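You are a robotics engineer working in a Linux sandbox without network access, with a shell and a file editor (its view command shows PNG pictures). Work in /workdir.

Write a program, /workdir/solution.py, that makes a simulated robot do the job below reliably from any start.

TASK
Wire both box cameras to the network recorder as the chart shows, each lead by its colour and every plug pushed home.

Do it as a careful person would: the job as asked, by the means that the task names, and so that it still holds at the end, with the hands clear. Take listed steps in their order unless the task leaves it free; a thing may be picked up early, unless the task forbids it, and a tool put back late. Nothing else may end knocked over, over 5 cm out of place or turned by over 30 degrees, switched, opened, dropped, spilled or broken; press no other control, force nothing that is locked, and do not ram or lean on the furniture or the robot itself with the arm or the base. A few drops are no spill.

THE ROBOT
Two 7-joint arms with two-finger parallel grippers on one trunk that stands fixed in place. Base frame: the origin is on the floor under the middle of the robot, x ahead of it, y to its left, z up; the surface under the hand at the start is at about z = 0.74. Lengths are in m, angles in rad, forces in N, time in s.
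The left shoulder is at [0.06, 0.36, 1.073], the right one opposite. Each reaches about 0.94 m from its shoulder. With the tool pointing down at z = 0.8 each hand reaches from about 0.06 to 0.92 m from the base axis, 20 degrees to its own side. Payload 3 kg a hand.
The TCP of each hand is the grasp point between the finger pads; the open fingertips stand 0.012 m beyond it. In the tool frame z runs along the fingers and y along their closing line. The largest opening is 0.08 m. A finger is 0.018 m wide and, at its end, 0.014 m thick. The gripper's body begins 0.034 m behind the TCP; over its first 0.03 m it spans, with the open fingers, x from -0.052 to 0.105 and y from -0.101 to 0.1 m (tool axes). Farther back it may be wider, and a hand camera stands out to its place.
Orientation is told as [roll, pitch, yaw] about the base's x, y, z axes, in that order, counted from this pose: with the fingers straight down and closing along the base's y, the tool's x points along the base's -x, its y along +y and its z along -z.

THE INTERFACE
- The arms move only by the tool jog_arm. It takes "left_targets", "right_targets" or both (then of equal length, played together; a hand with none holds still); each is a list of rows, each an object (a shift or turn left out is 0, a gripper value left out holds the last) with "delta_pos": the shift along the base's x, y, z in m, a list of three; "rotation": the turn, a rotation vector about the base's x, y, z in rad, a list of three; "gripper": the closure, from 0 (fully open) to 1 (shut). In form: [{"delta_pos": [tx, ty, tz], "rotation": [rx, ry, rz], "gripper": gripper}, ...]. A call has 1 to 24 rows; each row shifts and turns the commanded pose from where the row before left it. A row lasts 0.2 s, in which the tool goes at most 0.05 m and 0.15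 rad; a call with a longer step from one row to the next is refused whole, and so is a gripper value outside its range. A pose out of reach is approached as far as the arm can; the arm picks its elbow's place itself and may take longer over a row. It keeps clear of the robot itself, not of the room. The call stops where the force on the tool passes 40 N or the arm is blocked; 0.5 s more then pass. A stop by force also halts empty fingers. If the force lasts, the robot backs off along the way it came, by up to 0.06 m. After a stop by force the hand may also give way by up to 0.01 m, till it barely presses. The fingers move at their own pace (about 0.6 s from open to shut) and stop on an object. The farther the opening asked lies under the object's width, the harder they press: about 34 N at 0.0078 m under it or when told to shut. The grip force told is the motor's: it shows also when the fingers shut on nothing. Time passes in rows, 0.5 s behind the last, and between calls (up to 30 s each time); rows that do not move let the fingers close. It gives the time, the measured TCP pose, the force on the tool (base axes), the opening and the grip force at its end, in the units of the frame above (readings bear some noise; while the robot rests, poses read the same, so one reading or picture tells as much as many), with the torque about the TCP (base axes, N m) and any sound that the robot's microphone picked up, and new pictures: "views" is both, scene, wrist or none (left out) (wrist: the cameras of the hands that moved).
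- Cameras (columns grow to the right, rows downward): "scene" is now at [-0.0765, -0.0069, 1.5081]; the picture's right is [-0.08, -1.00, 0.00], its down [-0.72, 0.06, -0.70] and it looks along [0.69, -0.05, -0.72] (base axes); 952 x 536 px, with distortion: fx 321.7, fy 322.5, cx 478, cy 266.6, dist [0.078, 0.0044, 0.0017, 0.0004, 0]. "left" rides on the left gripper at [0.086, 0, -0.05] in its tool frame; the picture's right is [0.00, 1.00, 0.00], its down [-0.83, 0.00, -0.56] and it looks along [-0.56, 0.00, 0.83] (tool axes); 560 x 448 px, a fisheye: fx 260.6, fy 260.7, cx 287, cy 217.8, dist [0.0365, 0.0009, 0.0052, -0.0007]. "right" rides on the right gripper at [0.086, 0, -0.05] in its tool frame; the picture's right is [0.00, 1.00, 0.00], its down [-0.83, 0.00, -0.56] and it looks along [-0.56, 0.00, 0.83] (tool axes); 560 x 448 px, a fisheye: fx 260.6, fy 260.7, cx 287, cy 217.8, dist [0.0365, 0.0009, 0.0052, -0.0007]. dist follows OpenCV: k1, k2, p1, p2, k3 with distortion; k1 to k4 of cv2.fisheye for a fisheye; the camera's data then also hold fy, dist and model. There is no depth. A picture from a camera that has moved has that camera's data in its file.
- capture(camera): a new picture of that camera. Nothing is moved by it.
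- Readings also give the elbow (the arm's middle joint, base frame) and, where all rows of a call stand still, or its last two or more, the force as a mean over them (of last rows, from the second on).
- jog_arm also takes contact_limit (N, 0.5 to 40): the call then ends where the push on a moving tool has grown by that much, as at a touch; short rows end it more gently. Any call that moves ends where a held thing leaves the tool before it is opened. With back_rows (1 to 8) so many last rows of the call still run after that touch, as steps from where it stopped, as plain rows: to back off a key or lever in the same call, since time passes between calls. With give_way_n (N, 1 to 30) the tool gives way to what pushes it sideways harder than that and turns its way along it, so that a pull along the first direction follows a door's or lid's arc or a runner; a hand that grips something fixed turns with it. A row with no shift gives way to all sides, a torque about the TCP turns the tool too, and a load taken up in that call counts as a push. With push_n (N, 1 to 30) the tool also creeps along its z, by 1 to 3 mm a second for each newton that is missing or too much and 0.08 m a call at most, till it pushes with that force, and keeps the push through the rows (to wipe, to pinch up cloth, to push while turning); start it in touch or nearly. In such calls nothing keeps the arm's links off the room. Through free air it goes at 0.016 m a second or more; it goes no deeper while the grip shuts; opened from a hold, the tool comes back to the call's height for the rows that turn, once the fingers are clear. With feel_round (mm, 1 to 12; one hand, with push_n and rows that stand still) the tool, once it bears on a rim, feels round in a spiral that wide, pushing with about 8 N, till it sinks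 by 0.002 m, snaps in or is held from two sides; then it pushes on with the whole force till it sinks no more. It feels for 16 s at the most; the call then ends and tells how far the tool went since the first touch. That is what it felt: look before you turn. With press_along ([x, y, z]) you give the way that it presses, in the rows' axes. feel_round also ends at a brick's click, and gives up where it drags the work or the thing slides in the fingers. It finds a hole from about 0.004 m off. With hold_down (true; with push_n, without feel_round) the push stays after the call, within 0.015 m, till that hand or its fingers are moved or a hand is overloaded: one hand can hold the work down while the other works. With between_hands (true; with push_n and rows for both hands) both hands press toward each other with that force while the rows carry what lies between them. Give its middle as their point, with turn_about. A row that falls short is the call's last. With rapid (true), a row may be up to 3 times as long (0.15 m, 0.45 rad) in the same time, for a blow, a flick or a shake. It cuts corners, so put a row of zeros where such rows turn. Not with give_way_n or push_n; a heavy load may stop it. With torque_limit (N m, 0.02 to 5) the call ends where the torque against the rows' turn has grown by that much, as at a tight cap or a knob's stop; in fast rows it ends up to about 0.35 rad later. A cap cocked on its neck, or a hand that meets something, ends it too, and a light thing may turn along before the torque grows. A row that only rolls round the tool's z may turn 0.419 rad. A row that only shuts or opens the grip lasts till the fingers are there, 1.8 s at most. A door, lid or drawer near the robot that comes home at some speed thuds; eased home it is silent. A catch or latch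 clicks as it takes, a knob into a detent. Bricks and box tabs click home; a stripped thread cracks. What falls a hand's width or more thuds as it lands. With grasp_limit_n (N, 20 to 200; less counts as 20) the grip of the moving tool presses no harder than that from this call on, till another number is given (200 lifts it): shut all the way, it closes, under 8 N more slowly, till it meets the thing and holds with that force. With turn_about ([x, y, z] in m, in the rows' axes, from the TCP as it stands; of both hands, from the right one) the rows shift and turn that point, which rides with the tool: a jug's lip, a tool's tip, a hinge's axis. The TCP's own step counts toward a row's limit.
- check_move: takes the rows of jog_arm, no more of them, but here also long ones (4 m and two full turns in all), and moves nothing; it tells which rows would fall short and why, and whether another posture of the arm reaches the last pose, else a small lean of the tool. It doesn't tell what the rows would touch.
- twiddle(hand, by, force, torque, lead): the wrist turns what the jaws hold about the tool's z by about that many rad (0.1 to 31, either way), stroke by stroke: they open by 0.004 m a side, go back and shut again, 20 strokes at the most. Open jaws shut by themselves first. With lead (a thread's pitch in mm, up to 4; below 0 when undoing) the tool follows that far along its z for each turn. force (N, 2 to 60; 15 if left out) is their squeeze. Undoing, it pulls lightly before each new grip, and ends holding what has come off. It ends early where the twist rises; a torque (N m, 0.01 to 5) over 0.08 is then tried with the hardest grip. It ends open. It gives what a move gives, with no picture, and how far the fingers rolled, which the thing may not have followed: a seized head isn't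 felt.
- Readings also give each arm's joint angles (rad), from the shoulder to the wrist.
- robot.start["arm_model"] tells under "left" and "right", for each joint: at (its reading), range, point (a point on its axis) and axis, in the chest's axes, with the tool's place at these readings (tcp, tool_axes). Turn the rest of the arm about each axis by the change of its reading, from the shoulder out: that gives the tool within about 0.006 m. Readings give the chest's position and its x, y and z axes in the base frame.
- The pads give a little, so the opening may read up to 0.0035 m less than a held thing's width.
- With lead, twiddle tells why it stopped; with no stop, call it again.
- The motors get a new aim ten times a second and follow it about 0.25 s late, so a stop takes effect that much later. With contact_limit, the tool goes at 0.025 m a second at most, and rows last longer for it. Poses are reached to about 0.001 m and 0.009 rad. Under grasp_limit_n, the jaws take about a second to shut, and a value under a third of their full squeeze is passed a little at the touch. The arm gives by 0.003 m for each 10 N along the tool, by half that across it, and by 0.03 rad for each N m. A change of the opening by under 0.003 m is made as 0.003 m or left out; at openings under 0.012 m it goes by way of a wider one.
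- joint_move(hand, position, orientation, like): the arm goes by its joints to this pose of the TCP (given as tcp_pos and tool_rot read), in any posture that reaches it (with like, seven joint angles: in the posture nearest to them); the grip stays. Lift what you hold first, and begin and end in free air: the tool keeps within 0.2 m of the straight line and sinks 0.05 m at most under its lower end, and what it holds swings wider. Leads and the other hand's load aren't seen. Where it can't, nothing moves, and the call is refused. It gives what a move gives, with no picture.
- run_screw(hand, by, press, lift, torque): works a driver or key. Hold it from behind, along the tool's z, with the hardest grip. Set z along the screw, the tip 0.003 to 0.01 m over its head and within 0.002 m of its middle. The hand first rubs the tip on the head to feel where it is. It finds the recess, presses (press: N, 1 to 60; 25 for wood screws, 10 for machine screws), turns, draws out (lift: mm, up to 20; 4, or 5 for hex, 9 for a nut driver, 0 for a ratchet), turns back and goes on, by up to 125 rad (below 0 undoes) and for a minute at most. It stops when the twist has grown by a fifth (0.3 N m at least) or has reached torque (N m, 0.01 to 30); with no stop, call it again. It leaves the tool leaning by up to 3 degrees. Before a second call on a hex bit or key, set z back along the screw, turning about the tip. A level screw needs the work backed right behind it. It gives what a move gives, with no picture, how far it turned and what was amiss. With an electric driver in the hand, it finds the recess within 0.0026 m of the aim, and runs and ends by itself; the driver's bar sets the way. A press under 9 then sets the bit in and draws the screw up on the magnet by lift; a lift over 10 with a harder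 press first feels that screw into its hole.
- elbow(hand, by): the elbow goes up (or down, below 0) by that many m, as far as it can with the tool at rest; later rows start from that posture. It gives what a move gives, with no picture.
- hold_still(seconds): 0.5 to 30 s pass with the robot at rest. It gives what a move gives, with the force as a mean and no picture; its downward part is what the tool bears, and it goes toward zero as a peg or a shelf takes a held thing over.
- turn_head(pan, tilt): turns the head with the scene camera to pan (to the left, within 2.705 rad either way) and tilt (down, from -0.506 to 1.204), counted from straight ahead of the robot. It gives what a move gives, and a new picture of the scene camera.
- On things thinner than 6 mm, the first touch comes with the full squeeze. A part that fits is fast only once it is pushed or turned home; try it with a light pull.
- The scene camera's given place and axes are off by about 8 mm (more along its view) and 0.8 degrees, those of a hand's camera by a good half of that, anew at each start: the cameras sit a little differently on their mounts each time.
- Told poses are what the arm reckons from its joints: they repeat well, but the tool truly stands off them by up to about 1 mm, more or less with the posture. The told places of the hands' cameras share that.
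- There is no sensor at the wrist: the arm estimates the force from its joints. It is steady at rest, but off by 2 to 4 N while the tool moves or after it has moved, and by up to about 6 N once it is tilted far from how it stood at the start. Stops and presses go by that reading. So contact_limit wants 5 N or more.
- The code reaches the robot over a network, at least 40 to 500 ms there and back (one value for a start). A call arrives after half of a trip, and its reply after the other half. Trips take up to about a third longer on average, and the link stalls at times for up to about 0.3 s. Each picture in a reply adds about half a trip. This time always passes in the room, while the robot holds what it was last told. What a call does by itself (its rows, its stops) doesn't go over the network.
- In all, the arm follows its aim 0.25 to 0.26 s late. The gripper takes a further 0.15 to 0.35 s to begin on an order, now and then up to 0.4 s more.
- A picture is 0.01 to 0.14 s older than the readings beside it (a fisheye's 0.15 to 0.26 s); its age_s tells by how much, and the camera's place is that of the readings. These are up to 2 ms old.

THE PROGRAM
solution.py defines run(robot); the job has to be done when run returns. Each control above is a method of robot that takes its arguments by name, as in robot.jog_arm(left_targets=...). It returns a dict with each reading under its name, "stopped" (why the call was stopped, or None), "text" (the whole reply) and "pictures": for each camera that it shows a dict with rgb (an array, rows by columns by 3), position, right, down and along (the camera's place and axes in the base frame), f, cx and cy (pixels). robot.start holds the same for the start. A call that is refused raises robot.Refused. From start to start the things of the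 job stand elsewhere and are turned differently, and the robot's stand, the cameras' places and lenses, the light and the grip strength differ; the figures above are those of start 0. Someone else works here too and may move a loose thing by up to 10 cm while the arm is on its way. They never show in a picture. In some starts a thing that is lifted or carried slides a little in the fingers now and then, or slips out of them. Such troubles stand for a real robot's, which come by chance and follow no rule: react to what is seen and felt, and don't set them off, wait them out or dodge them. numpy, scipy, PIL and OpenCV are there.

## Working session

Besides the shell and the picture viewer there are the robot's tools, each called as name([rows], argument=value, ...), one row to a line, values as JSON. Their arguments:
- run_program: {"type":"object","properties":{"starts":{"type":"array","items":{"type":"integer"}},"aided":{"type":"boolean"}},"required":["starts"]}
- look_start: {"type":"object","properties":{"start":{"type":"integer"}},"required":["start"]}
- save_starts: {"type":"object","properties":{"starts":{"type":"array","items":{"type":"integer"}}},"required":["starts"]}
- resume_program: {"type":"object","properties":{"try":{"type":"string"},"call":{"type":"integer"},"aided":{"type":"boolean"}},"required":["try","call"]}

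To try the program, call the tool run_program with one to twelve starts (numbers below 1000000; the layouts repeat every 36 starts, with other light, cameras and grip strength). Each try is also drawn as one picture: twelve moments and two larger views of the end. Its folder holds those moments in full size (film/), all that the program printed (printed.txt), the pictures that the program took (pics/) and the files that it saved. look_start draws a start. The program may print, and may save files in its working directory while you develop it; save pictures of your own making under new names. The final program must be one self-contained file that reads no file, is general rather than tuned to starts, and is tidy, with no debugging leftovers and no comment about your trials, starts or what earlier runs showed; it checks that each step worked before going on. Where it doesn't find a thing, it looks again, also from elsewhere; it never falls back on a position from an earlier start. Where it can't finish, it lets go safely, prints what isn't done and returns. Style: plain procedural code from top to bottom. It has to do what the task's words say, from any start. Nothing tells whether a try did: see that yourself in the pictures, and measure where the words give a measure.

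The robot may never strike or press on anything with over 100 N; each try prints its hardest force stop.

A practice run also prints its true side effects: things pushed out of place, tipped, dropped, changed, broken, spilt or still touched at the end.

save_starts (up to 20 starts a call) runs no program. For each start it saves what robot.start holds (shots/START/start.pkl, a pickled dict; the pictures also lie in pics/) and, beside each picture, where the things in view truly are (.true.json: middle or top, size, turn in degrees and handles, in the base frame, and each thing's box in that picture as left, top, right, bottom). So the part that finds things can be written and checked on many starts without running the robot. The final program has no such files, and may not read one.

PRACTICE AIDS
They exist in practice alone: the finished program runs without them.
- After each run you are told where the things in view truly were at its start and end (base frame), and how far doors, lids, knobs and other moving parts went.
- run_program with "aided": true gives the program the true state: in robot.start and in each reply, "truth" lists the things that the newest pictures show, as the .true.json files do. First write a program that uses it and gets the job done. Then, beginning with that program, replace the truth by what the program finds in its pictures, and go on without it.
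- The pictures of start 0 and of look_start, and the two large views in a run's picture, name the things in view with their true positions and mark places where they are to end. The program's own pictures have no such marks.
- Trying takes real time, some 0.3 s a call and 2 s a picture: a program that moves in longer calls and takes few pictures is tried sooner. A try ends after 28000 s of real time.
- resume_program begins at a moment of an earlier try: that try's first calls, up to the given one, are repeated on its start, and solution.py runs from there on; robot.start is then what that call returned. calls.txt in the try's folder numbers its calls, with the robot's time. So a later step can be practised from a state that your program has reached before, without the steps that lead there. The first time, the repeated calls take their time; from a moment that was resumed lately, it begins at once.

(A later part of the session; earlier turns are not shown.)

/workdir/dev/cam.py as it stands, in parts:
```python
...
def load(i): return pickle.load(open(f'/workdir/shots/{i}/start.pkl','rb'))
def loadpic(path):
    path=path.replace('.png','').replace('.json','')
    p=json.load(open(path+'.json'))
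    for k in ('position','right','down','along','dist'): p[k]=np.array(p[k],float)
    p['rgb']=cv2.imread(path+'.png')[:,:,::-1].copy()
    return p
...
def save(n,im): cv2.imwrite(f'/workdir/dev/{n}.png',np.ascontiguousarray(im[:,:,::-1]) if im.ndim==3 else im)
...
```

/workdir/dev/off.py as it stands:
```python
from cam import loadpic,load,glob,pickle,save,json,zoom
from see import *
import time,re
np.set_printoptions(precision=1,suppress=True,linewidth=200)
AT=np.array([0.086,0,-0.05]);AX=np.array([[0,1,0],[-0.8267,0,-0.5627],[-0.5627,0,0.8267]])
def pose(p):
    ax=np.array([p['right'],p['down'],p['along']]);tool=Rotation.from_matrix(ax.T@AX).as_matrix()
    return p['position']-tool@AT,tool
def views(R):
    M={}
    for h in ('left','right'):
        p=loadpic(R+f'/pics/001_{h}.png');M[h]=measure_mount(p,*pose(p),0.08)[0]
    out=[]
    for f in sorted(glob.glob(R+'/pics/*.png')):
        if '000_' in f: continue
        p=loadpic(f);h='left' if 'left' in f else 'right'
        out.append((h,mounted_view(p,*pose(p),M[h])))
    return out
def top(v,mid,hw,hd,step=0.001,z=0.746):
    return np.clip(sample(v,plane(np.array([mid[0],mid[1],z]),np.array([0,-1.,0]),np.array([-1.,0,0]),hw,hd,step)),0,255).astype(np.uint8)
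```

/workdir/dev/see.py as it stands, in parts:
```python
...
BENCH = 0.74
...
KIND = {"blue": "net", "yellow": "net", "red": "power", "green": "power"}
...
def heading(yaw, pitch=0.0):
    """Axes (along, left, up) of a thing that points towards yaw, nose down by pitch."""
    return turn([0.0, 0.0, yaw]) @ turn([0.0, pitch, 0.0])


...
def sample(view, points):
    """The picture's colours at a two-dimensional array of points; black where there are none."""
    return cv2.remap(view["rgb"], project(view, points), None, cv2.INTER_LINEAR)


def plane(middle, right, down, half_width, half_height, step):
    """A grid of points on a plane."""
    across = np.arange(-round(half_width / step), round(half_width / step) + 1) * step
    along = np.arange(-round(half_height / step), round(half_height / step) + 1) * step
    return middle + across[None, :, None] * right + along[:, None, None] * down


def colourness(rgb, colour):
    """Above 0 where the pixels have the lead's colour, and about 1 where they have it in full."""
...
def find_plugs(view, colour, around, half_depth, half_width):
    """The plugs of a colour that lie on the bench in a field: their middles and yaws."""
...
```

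View /workdir/dev/t0.png

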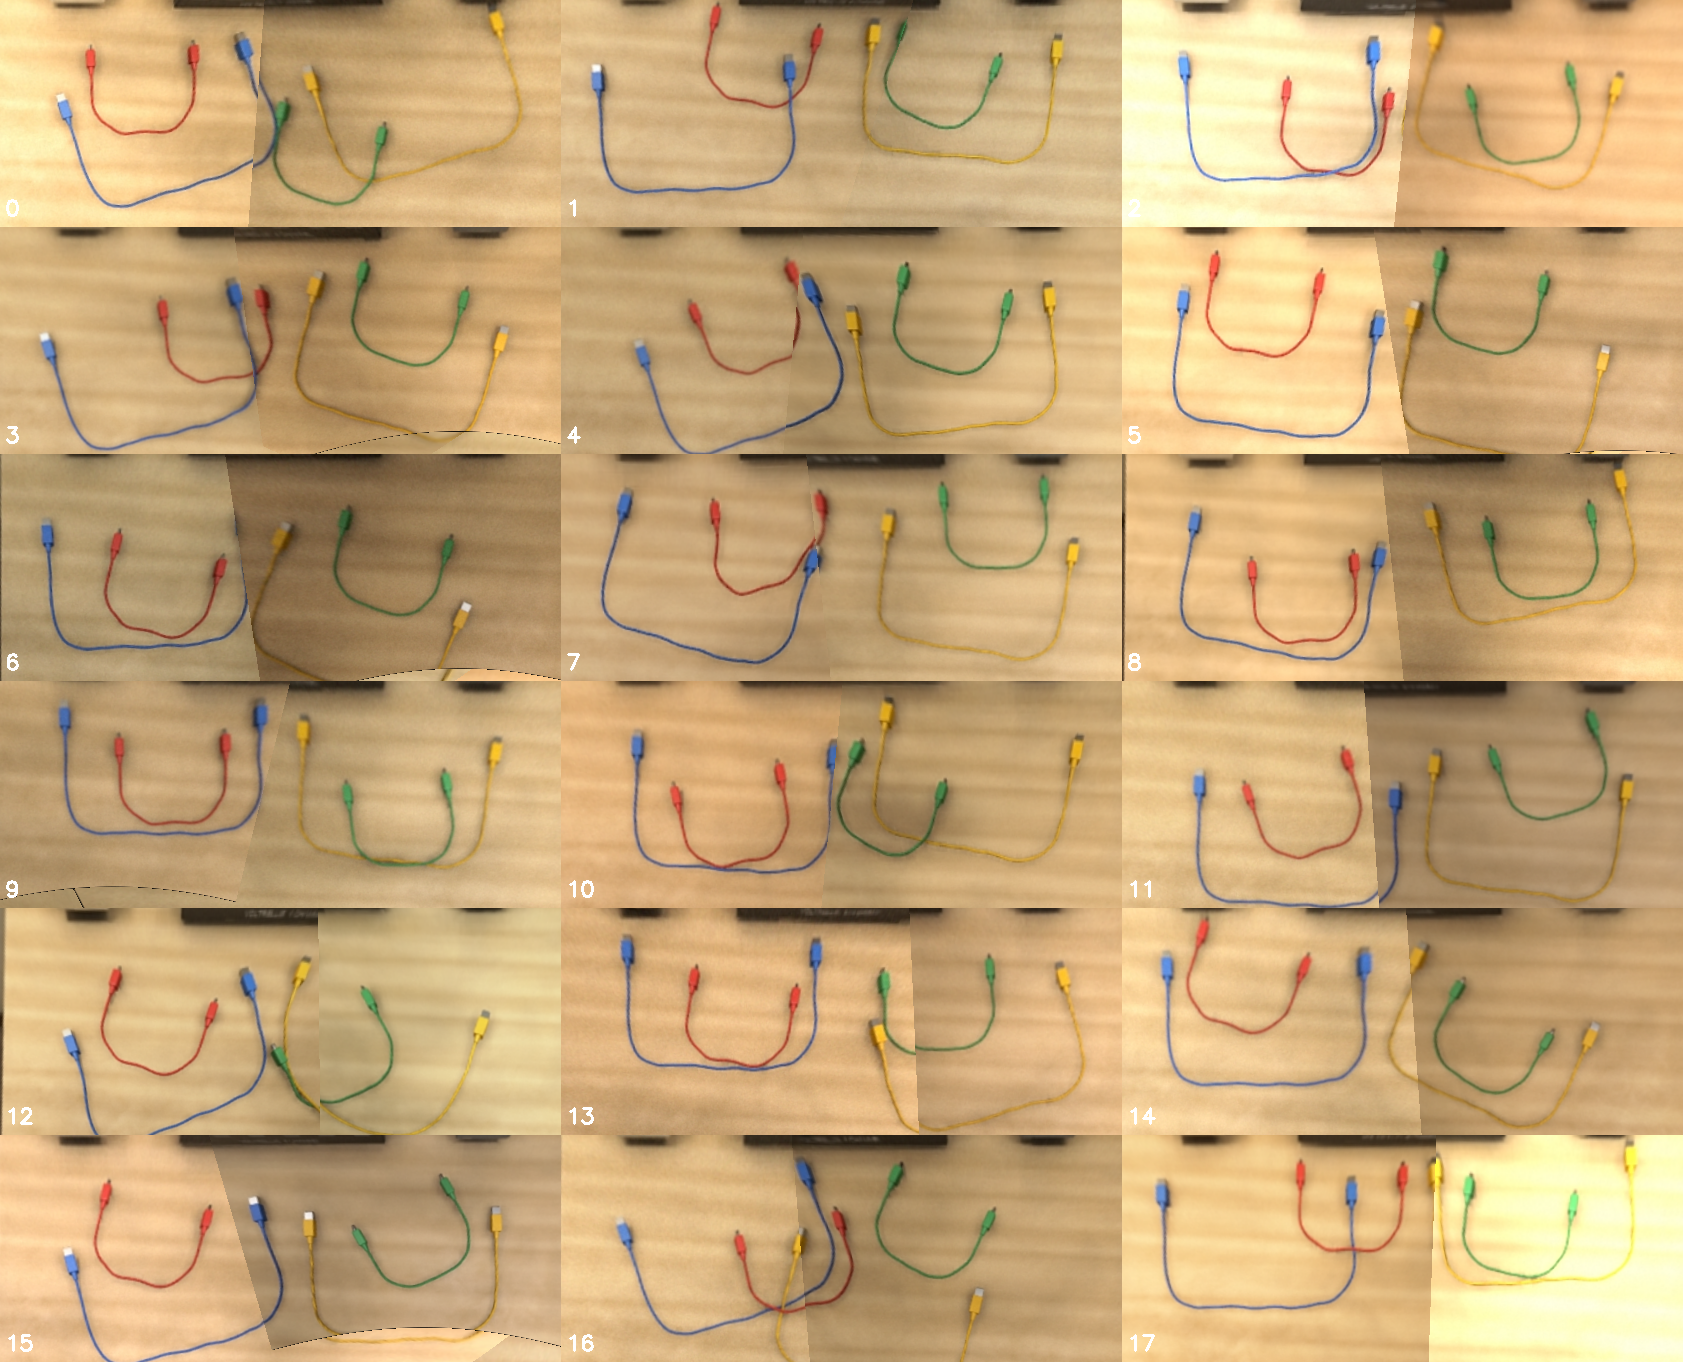

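View /workdir/dev/t1.png

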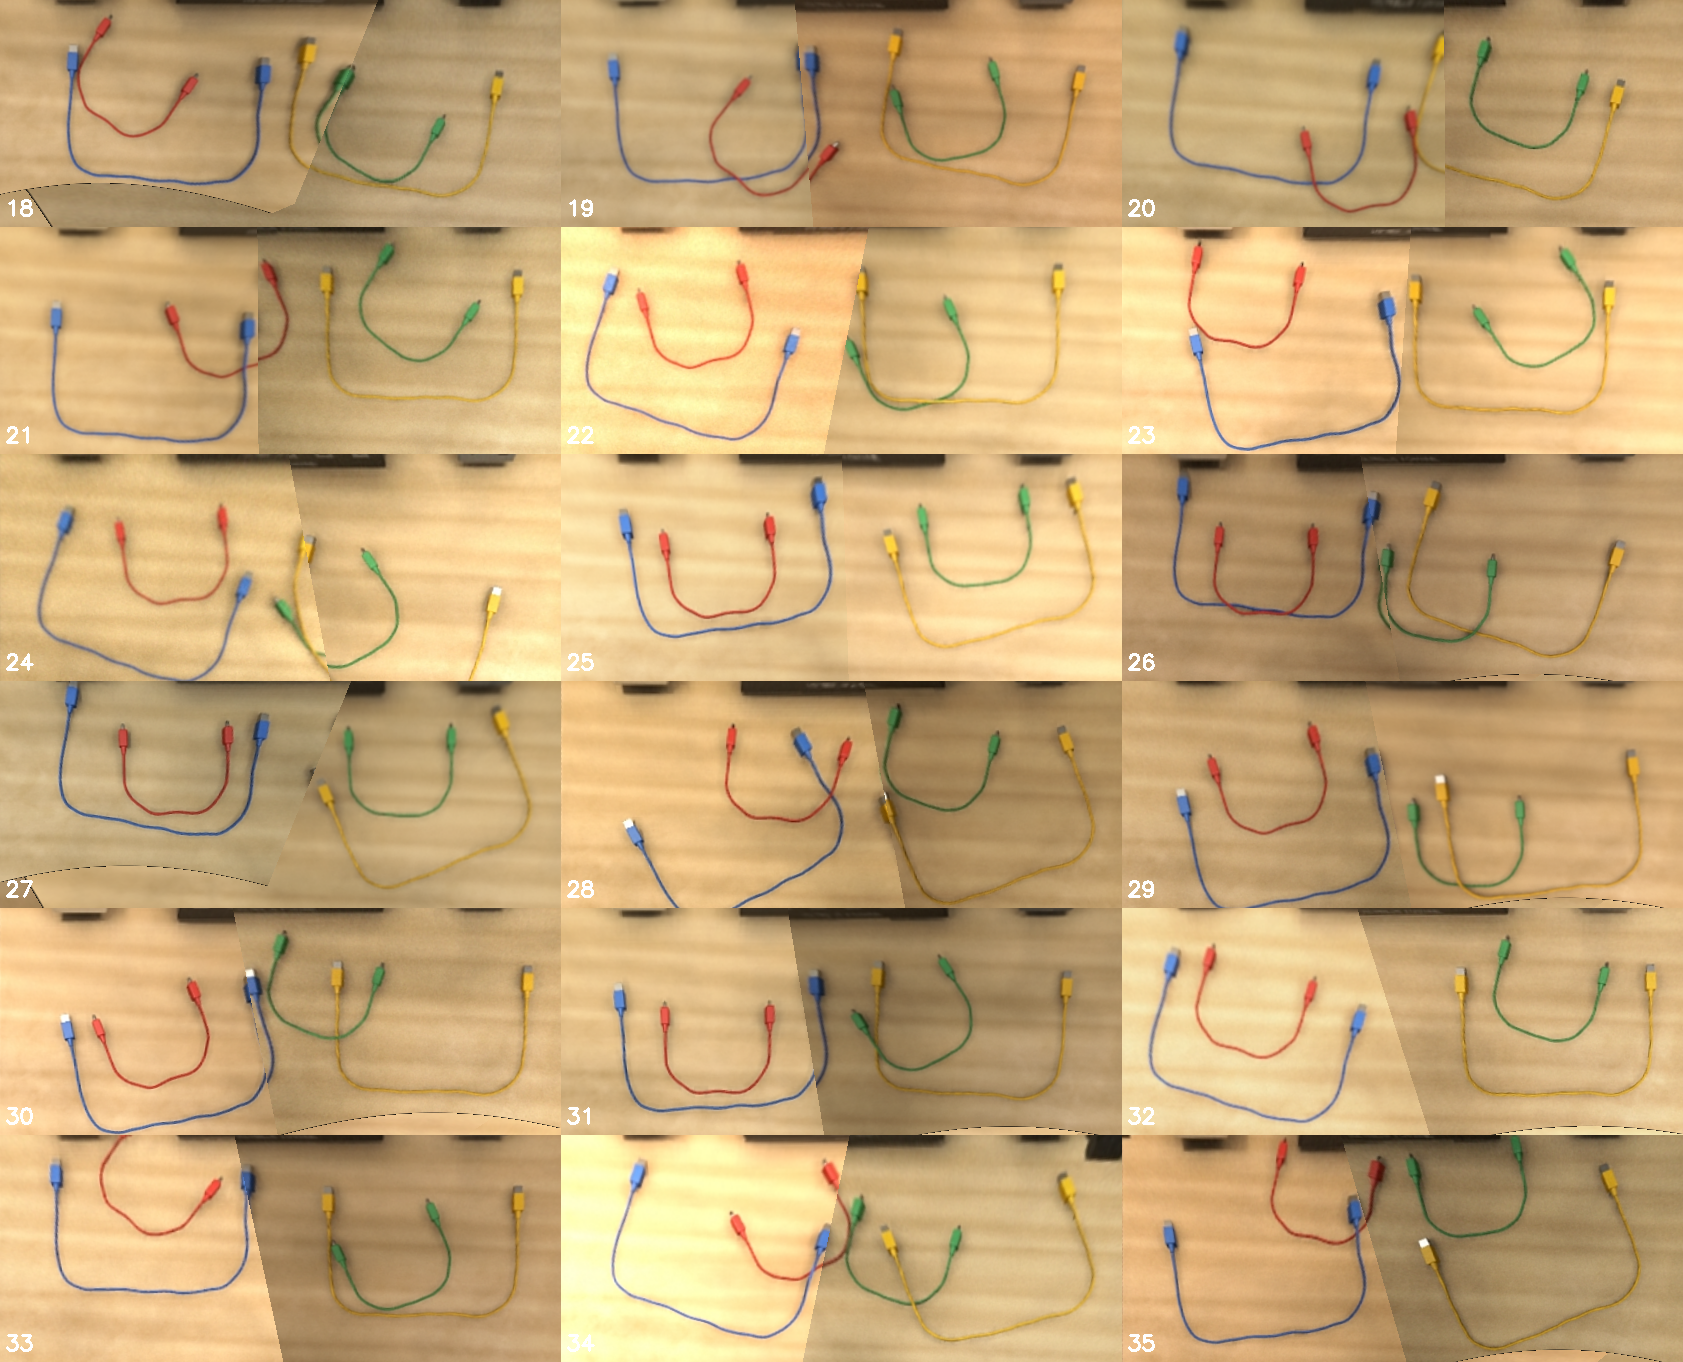

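```bash
cd /workdir/dev; python3 tops.py 010_start1 ta;  python3 tops.py 010_start2 tb; python3 - <<'E'
import cv2,numpy as np
a=cv2.imread('/workdir/dev/ta.png');b=cv2.imread('/workdir/dev/tb.png');print(a.shape,b.shape)
im=np.vstack([a,b]);cv2.imwrite('/workdir/dev/t.png',cv2.resize(im,None,fx=0.62,fy=0.62,interpolation=cv2.INTER_AREA))
E
```

```text
[8, 10, 12, 29, 46, 68, 77, 92, 94, 96, 113, 129, 139, 154, 176]
[7, 23, 40, 56, 72, 88, 104, 121, 131, 148]
(2248, 1684, 3) (1405, 1684, 3)
```

View /workdir/dev/t.png

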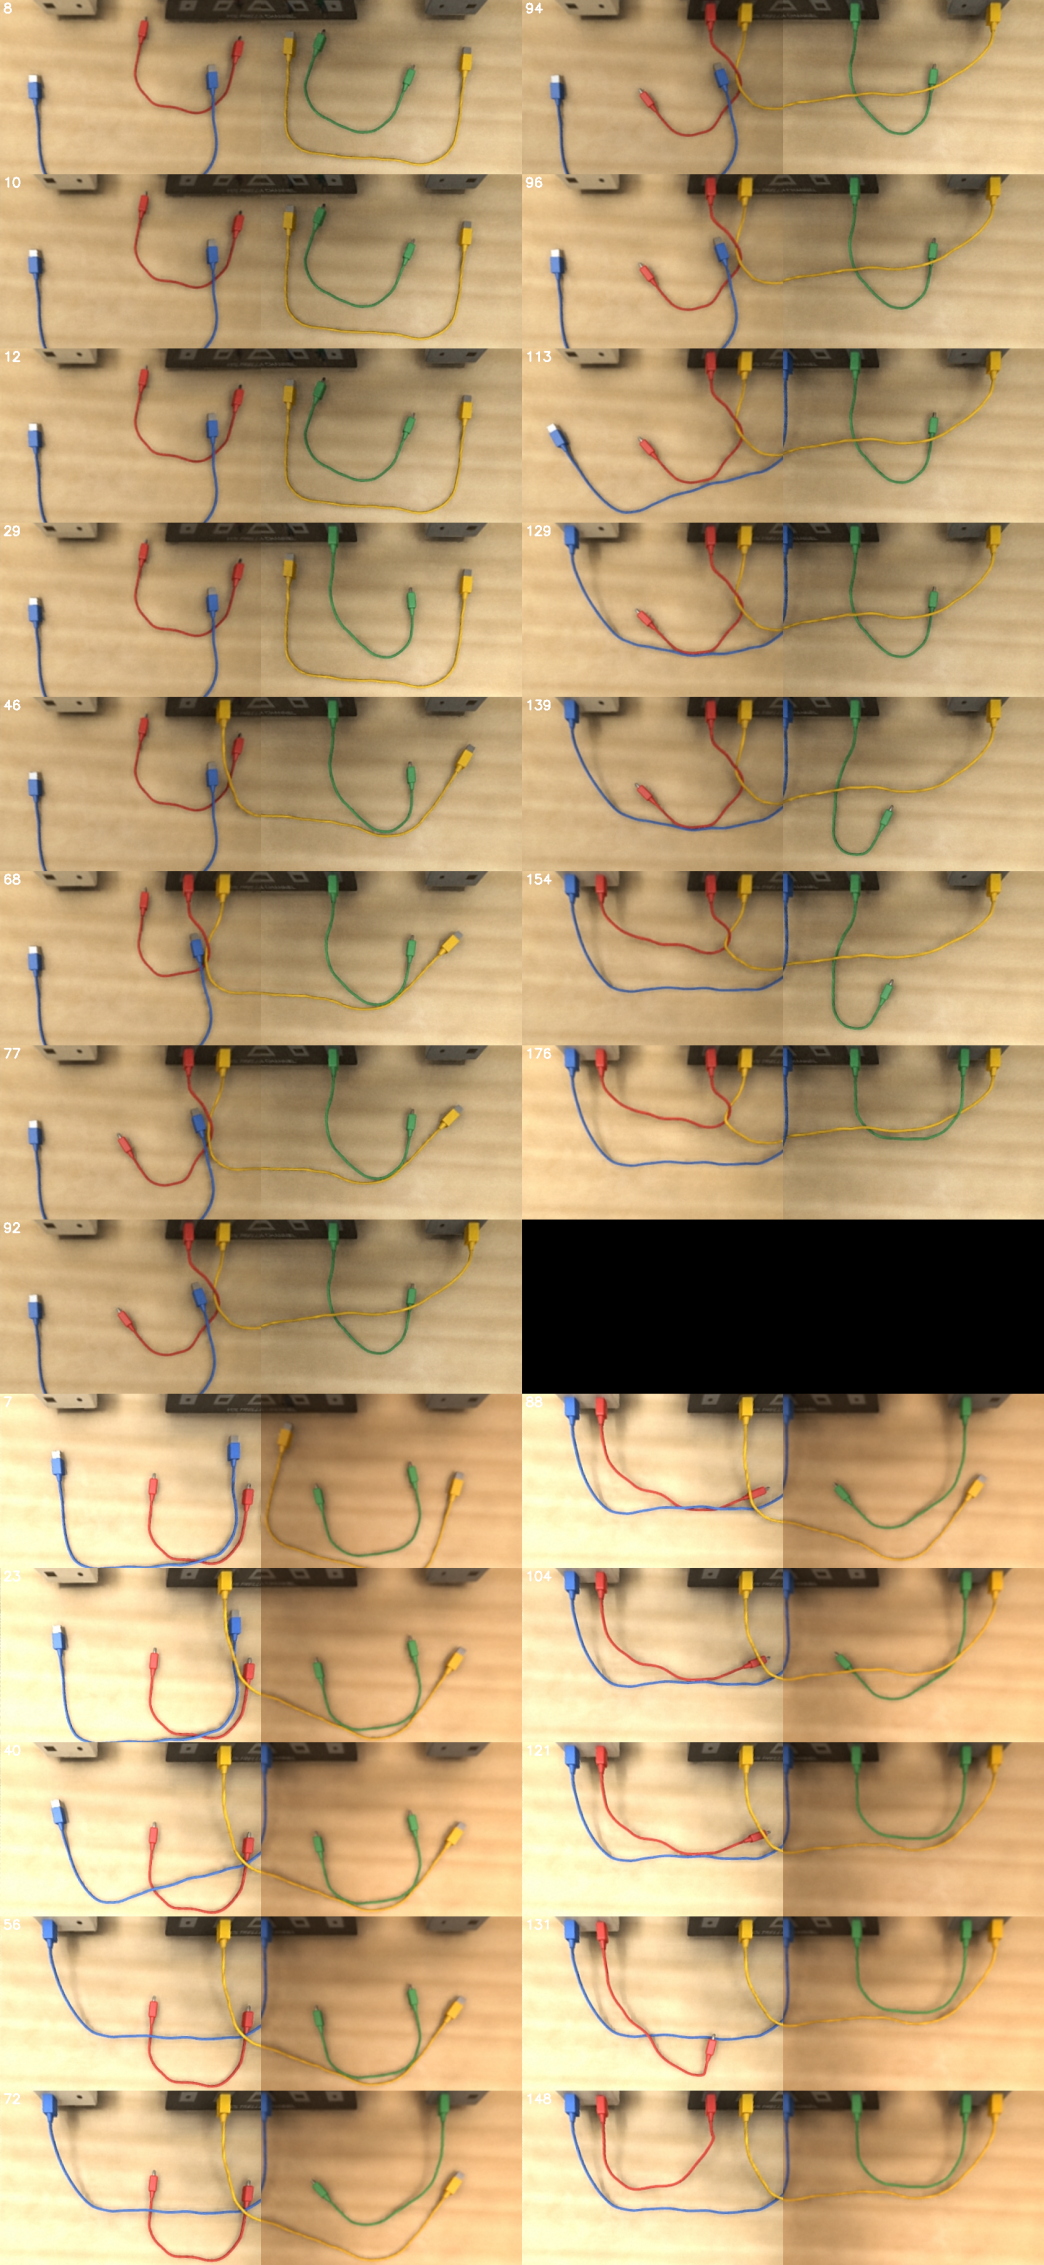

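```bash
cd /workdir/dev; cp act.py act_v1.py; cp see.py see_v1.py; cat >> see.py <<'E'


def others(colour):
    return [other for other in KIND if other != colour]


def colour_area(view, colours, middle, axes, half_length, half_width):
    """How many square millimetres of a level patch show one of these colours."""
    rgb = sample(view, plane(middle, axes[:, 1], axes[:, 0], half_width, half_length, 0.001))
    return sum(np.sum(colourness(rgb, colour) > 0) for colour in colours)


def trace_cable(view, plug):
    """Stations along the first 0.2 m of a plug's cable: place, yaw towards the plug and the colours that lie over it."""
    colour, yaw = plug["colour"], plug["yaw"]
    place = np.r_[plug["centre"][:2], BENCH + 0.004] - 0.014 * heading(yaw)[:, 0]
    stations, last_shown = [], 0
    while len(stations) < min(40, last_shown + 8):
        yaws = yaw + np.linspace(-0.4, 0.4, 17)
        backs = -np.stack([np.cos(yaws), np.sin(yaws), 0 * yaws], -1)
        rgb = sample(view, place + np.arange(0.003, 0.016, 0.001)[None, :, None] * backs[:, None])
        crossed = np.max([colourness(rgb, other) for other in others(colour)], 0)
        scores = np.clip(np.maximum(colourness(rgb, colour), np.minimum(crossed, -0.1)), -0.5, 1).mean(1) - 0.6 * (yaws - yaw) ** 2
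        if scores.max() < -0.3:
            break
        yaw = yaws[np.argmax(scores)]
        axes = heading(yaw)
        rgb = sample(view, plane(place - 0.0025 * axes[:, 0], axes[:, 1], axes[:, 0], 0.002, 0.002, 0.0005))
        own = colourness(rgb, colour).max(1)
        over = [other for other in others(colour) if np.any((own < 0) & (colourness(rgb, other)[:, 4] > 0.1))]
        place = place - 0.005 * axes[:, 0]
        stations.append({"place": place, "yaw": yaw, "over": over})
        if own.min() > 0:
            last_shown = len(stations)
    return stations[:last_shown]
E
cat > trtest.py <<'E'
import sys
from off import *
def seqs(run):
    R='/workdir/runs/'+run
    log,dev=pickle.load(open(R+'/views.pkl','rb'))
    files=sorted(glob.glob(R+'/pics/*.png'))
    js={f:json.load(open(f[:-4]+'.json')) for f in files}
    seq=[];idx={'left':0,'right':0};last={}
    fl={h:[f for f in files if h in f] for h in idx}
    for e in log:
        h=e[0]
        if last.get(h,(None,))[0]==e[1]: seq.append((e,last[h][1]));continue
        for i in range(idx[h],len(fl[h])):
            if np.linalg.norm(np.array(js[fl[h][i]]['position'])-e[3])<2e-4:
                idx[h]=i+1;last[h]=(e[1],fl[h][i]);seq.append((e,fl[h][i]));break
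    return seq,dev
def V(e,f): return {**e[4],'rgb':np.asarray(loadpic(f)['rgb'],np.float32)}
def surveys(run):
    seq,dev=seqs(run);S={}
    for e,f in seq:
        if e[2] in('<listcomp>','survey') and 0.93<e[4]['tcp'][2]<0.99: S.setdefault(e[1],{})[e[0]]=(e,f)
    return S,dev
def draw(v,y,step=0.0008):
    mid=np.array([0.64,y]);hw,hd=0.22,0.15
    im=np.ascontiguousarray(top(v,mid,hw,hd,step,0.744))
    px=lambda p:(int((mid[1]+hw-p[1])/step),int((mid[0]+hd-p[0])/step))
    for c in KIND:
        for p in find_plugs(v,c,v['eye']+[0.06,0,0],0.21,0.28):
            st=trace_cable(v,p)
            if st: cv2.circle(im,px(st[-1]['place']),3,(255,255,255),-1)
            for s in st:
                if s['over']: cv2.circle(im,px(s['place']),12,{'blue':(0,0,255),'red':(255,0,0),'green':(0,160,0),'yellow':(255,255,0)}[s['over'][0]],1)
    return im
if __name__=='__main__':
    ims=[]
    for a in sys.argv[1:]:
        run,call,h=a.split(':');S,dev=surveys(run)
        v=V(*S[int(call)][h]);ims.append(draw(v,dev['recorder']['middle'][1]+(0.14 if h=='left' else -0.14)))
    while len(ims)%3: ims.append(ims[0]*0)
    save('t',np.vstack([np.hstack(ims[i:i+3]) for i in range(0,len(ims),3)]))
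E
python3 trtest.py 010_start1:8:left 010_start1:46:left 010_start1:92:right 010_start2:7:left 010_start2:40:left 010_start2:104:right 010_start3:7:left 010_start3:49:left 010_start3:114:left
```

```text
(no output)
```

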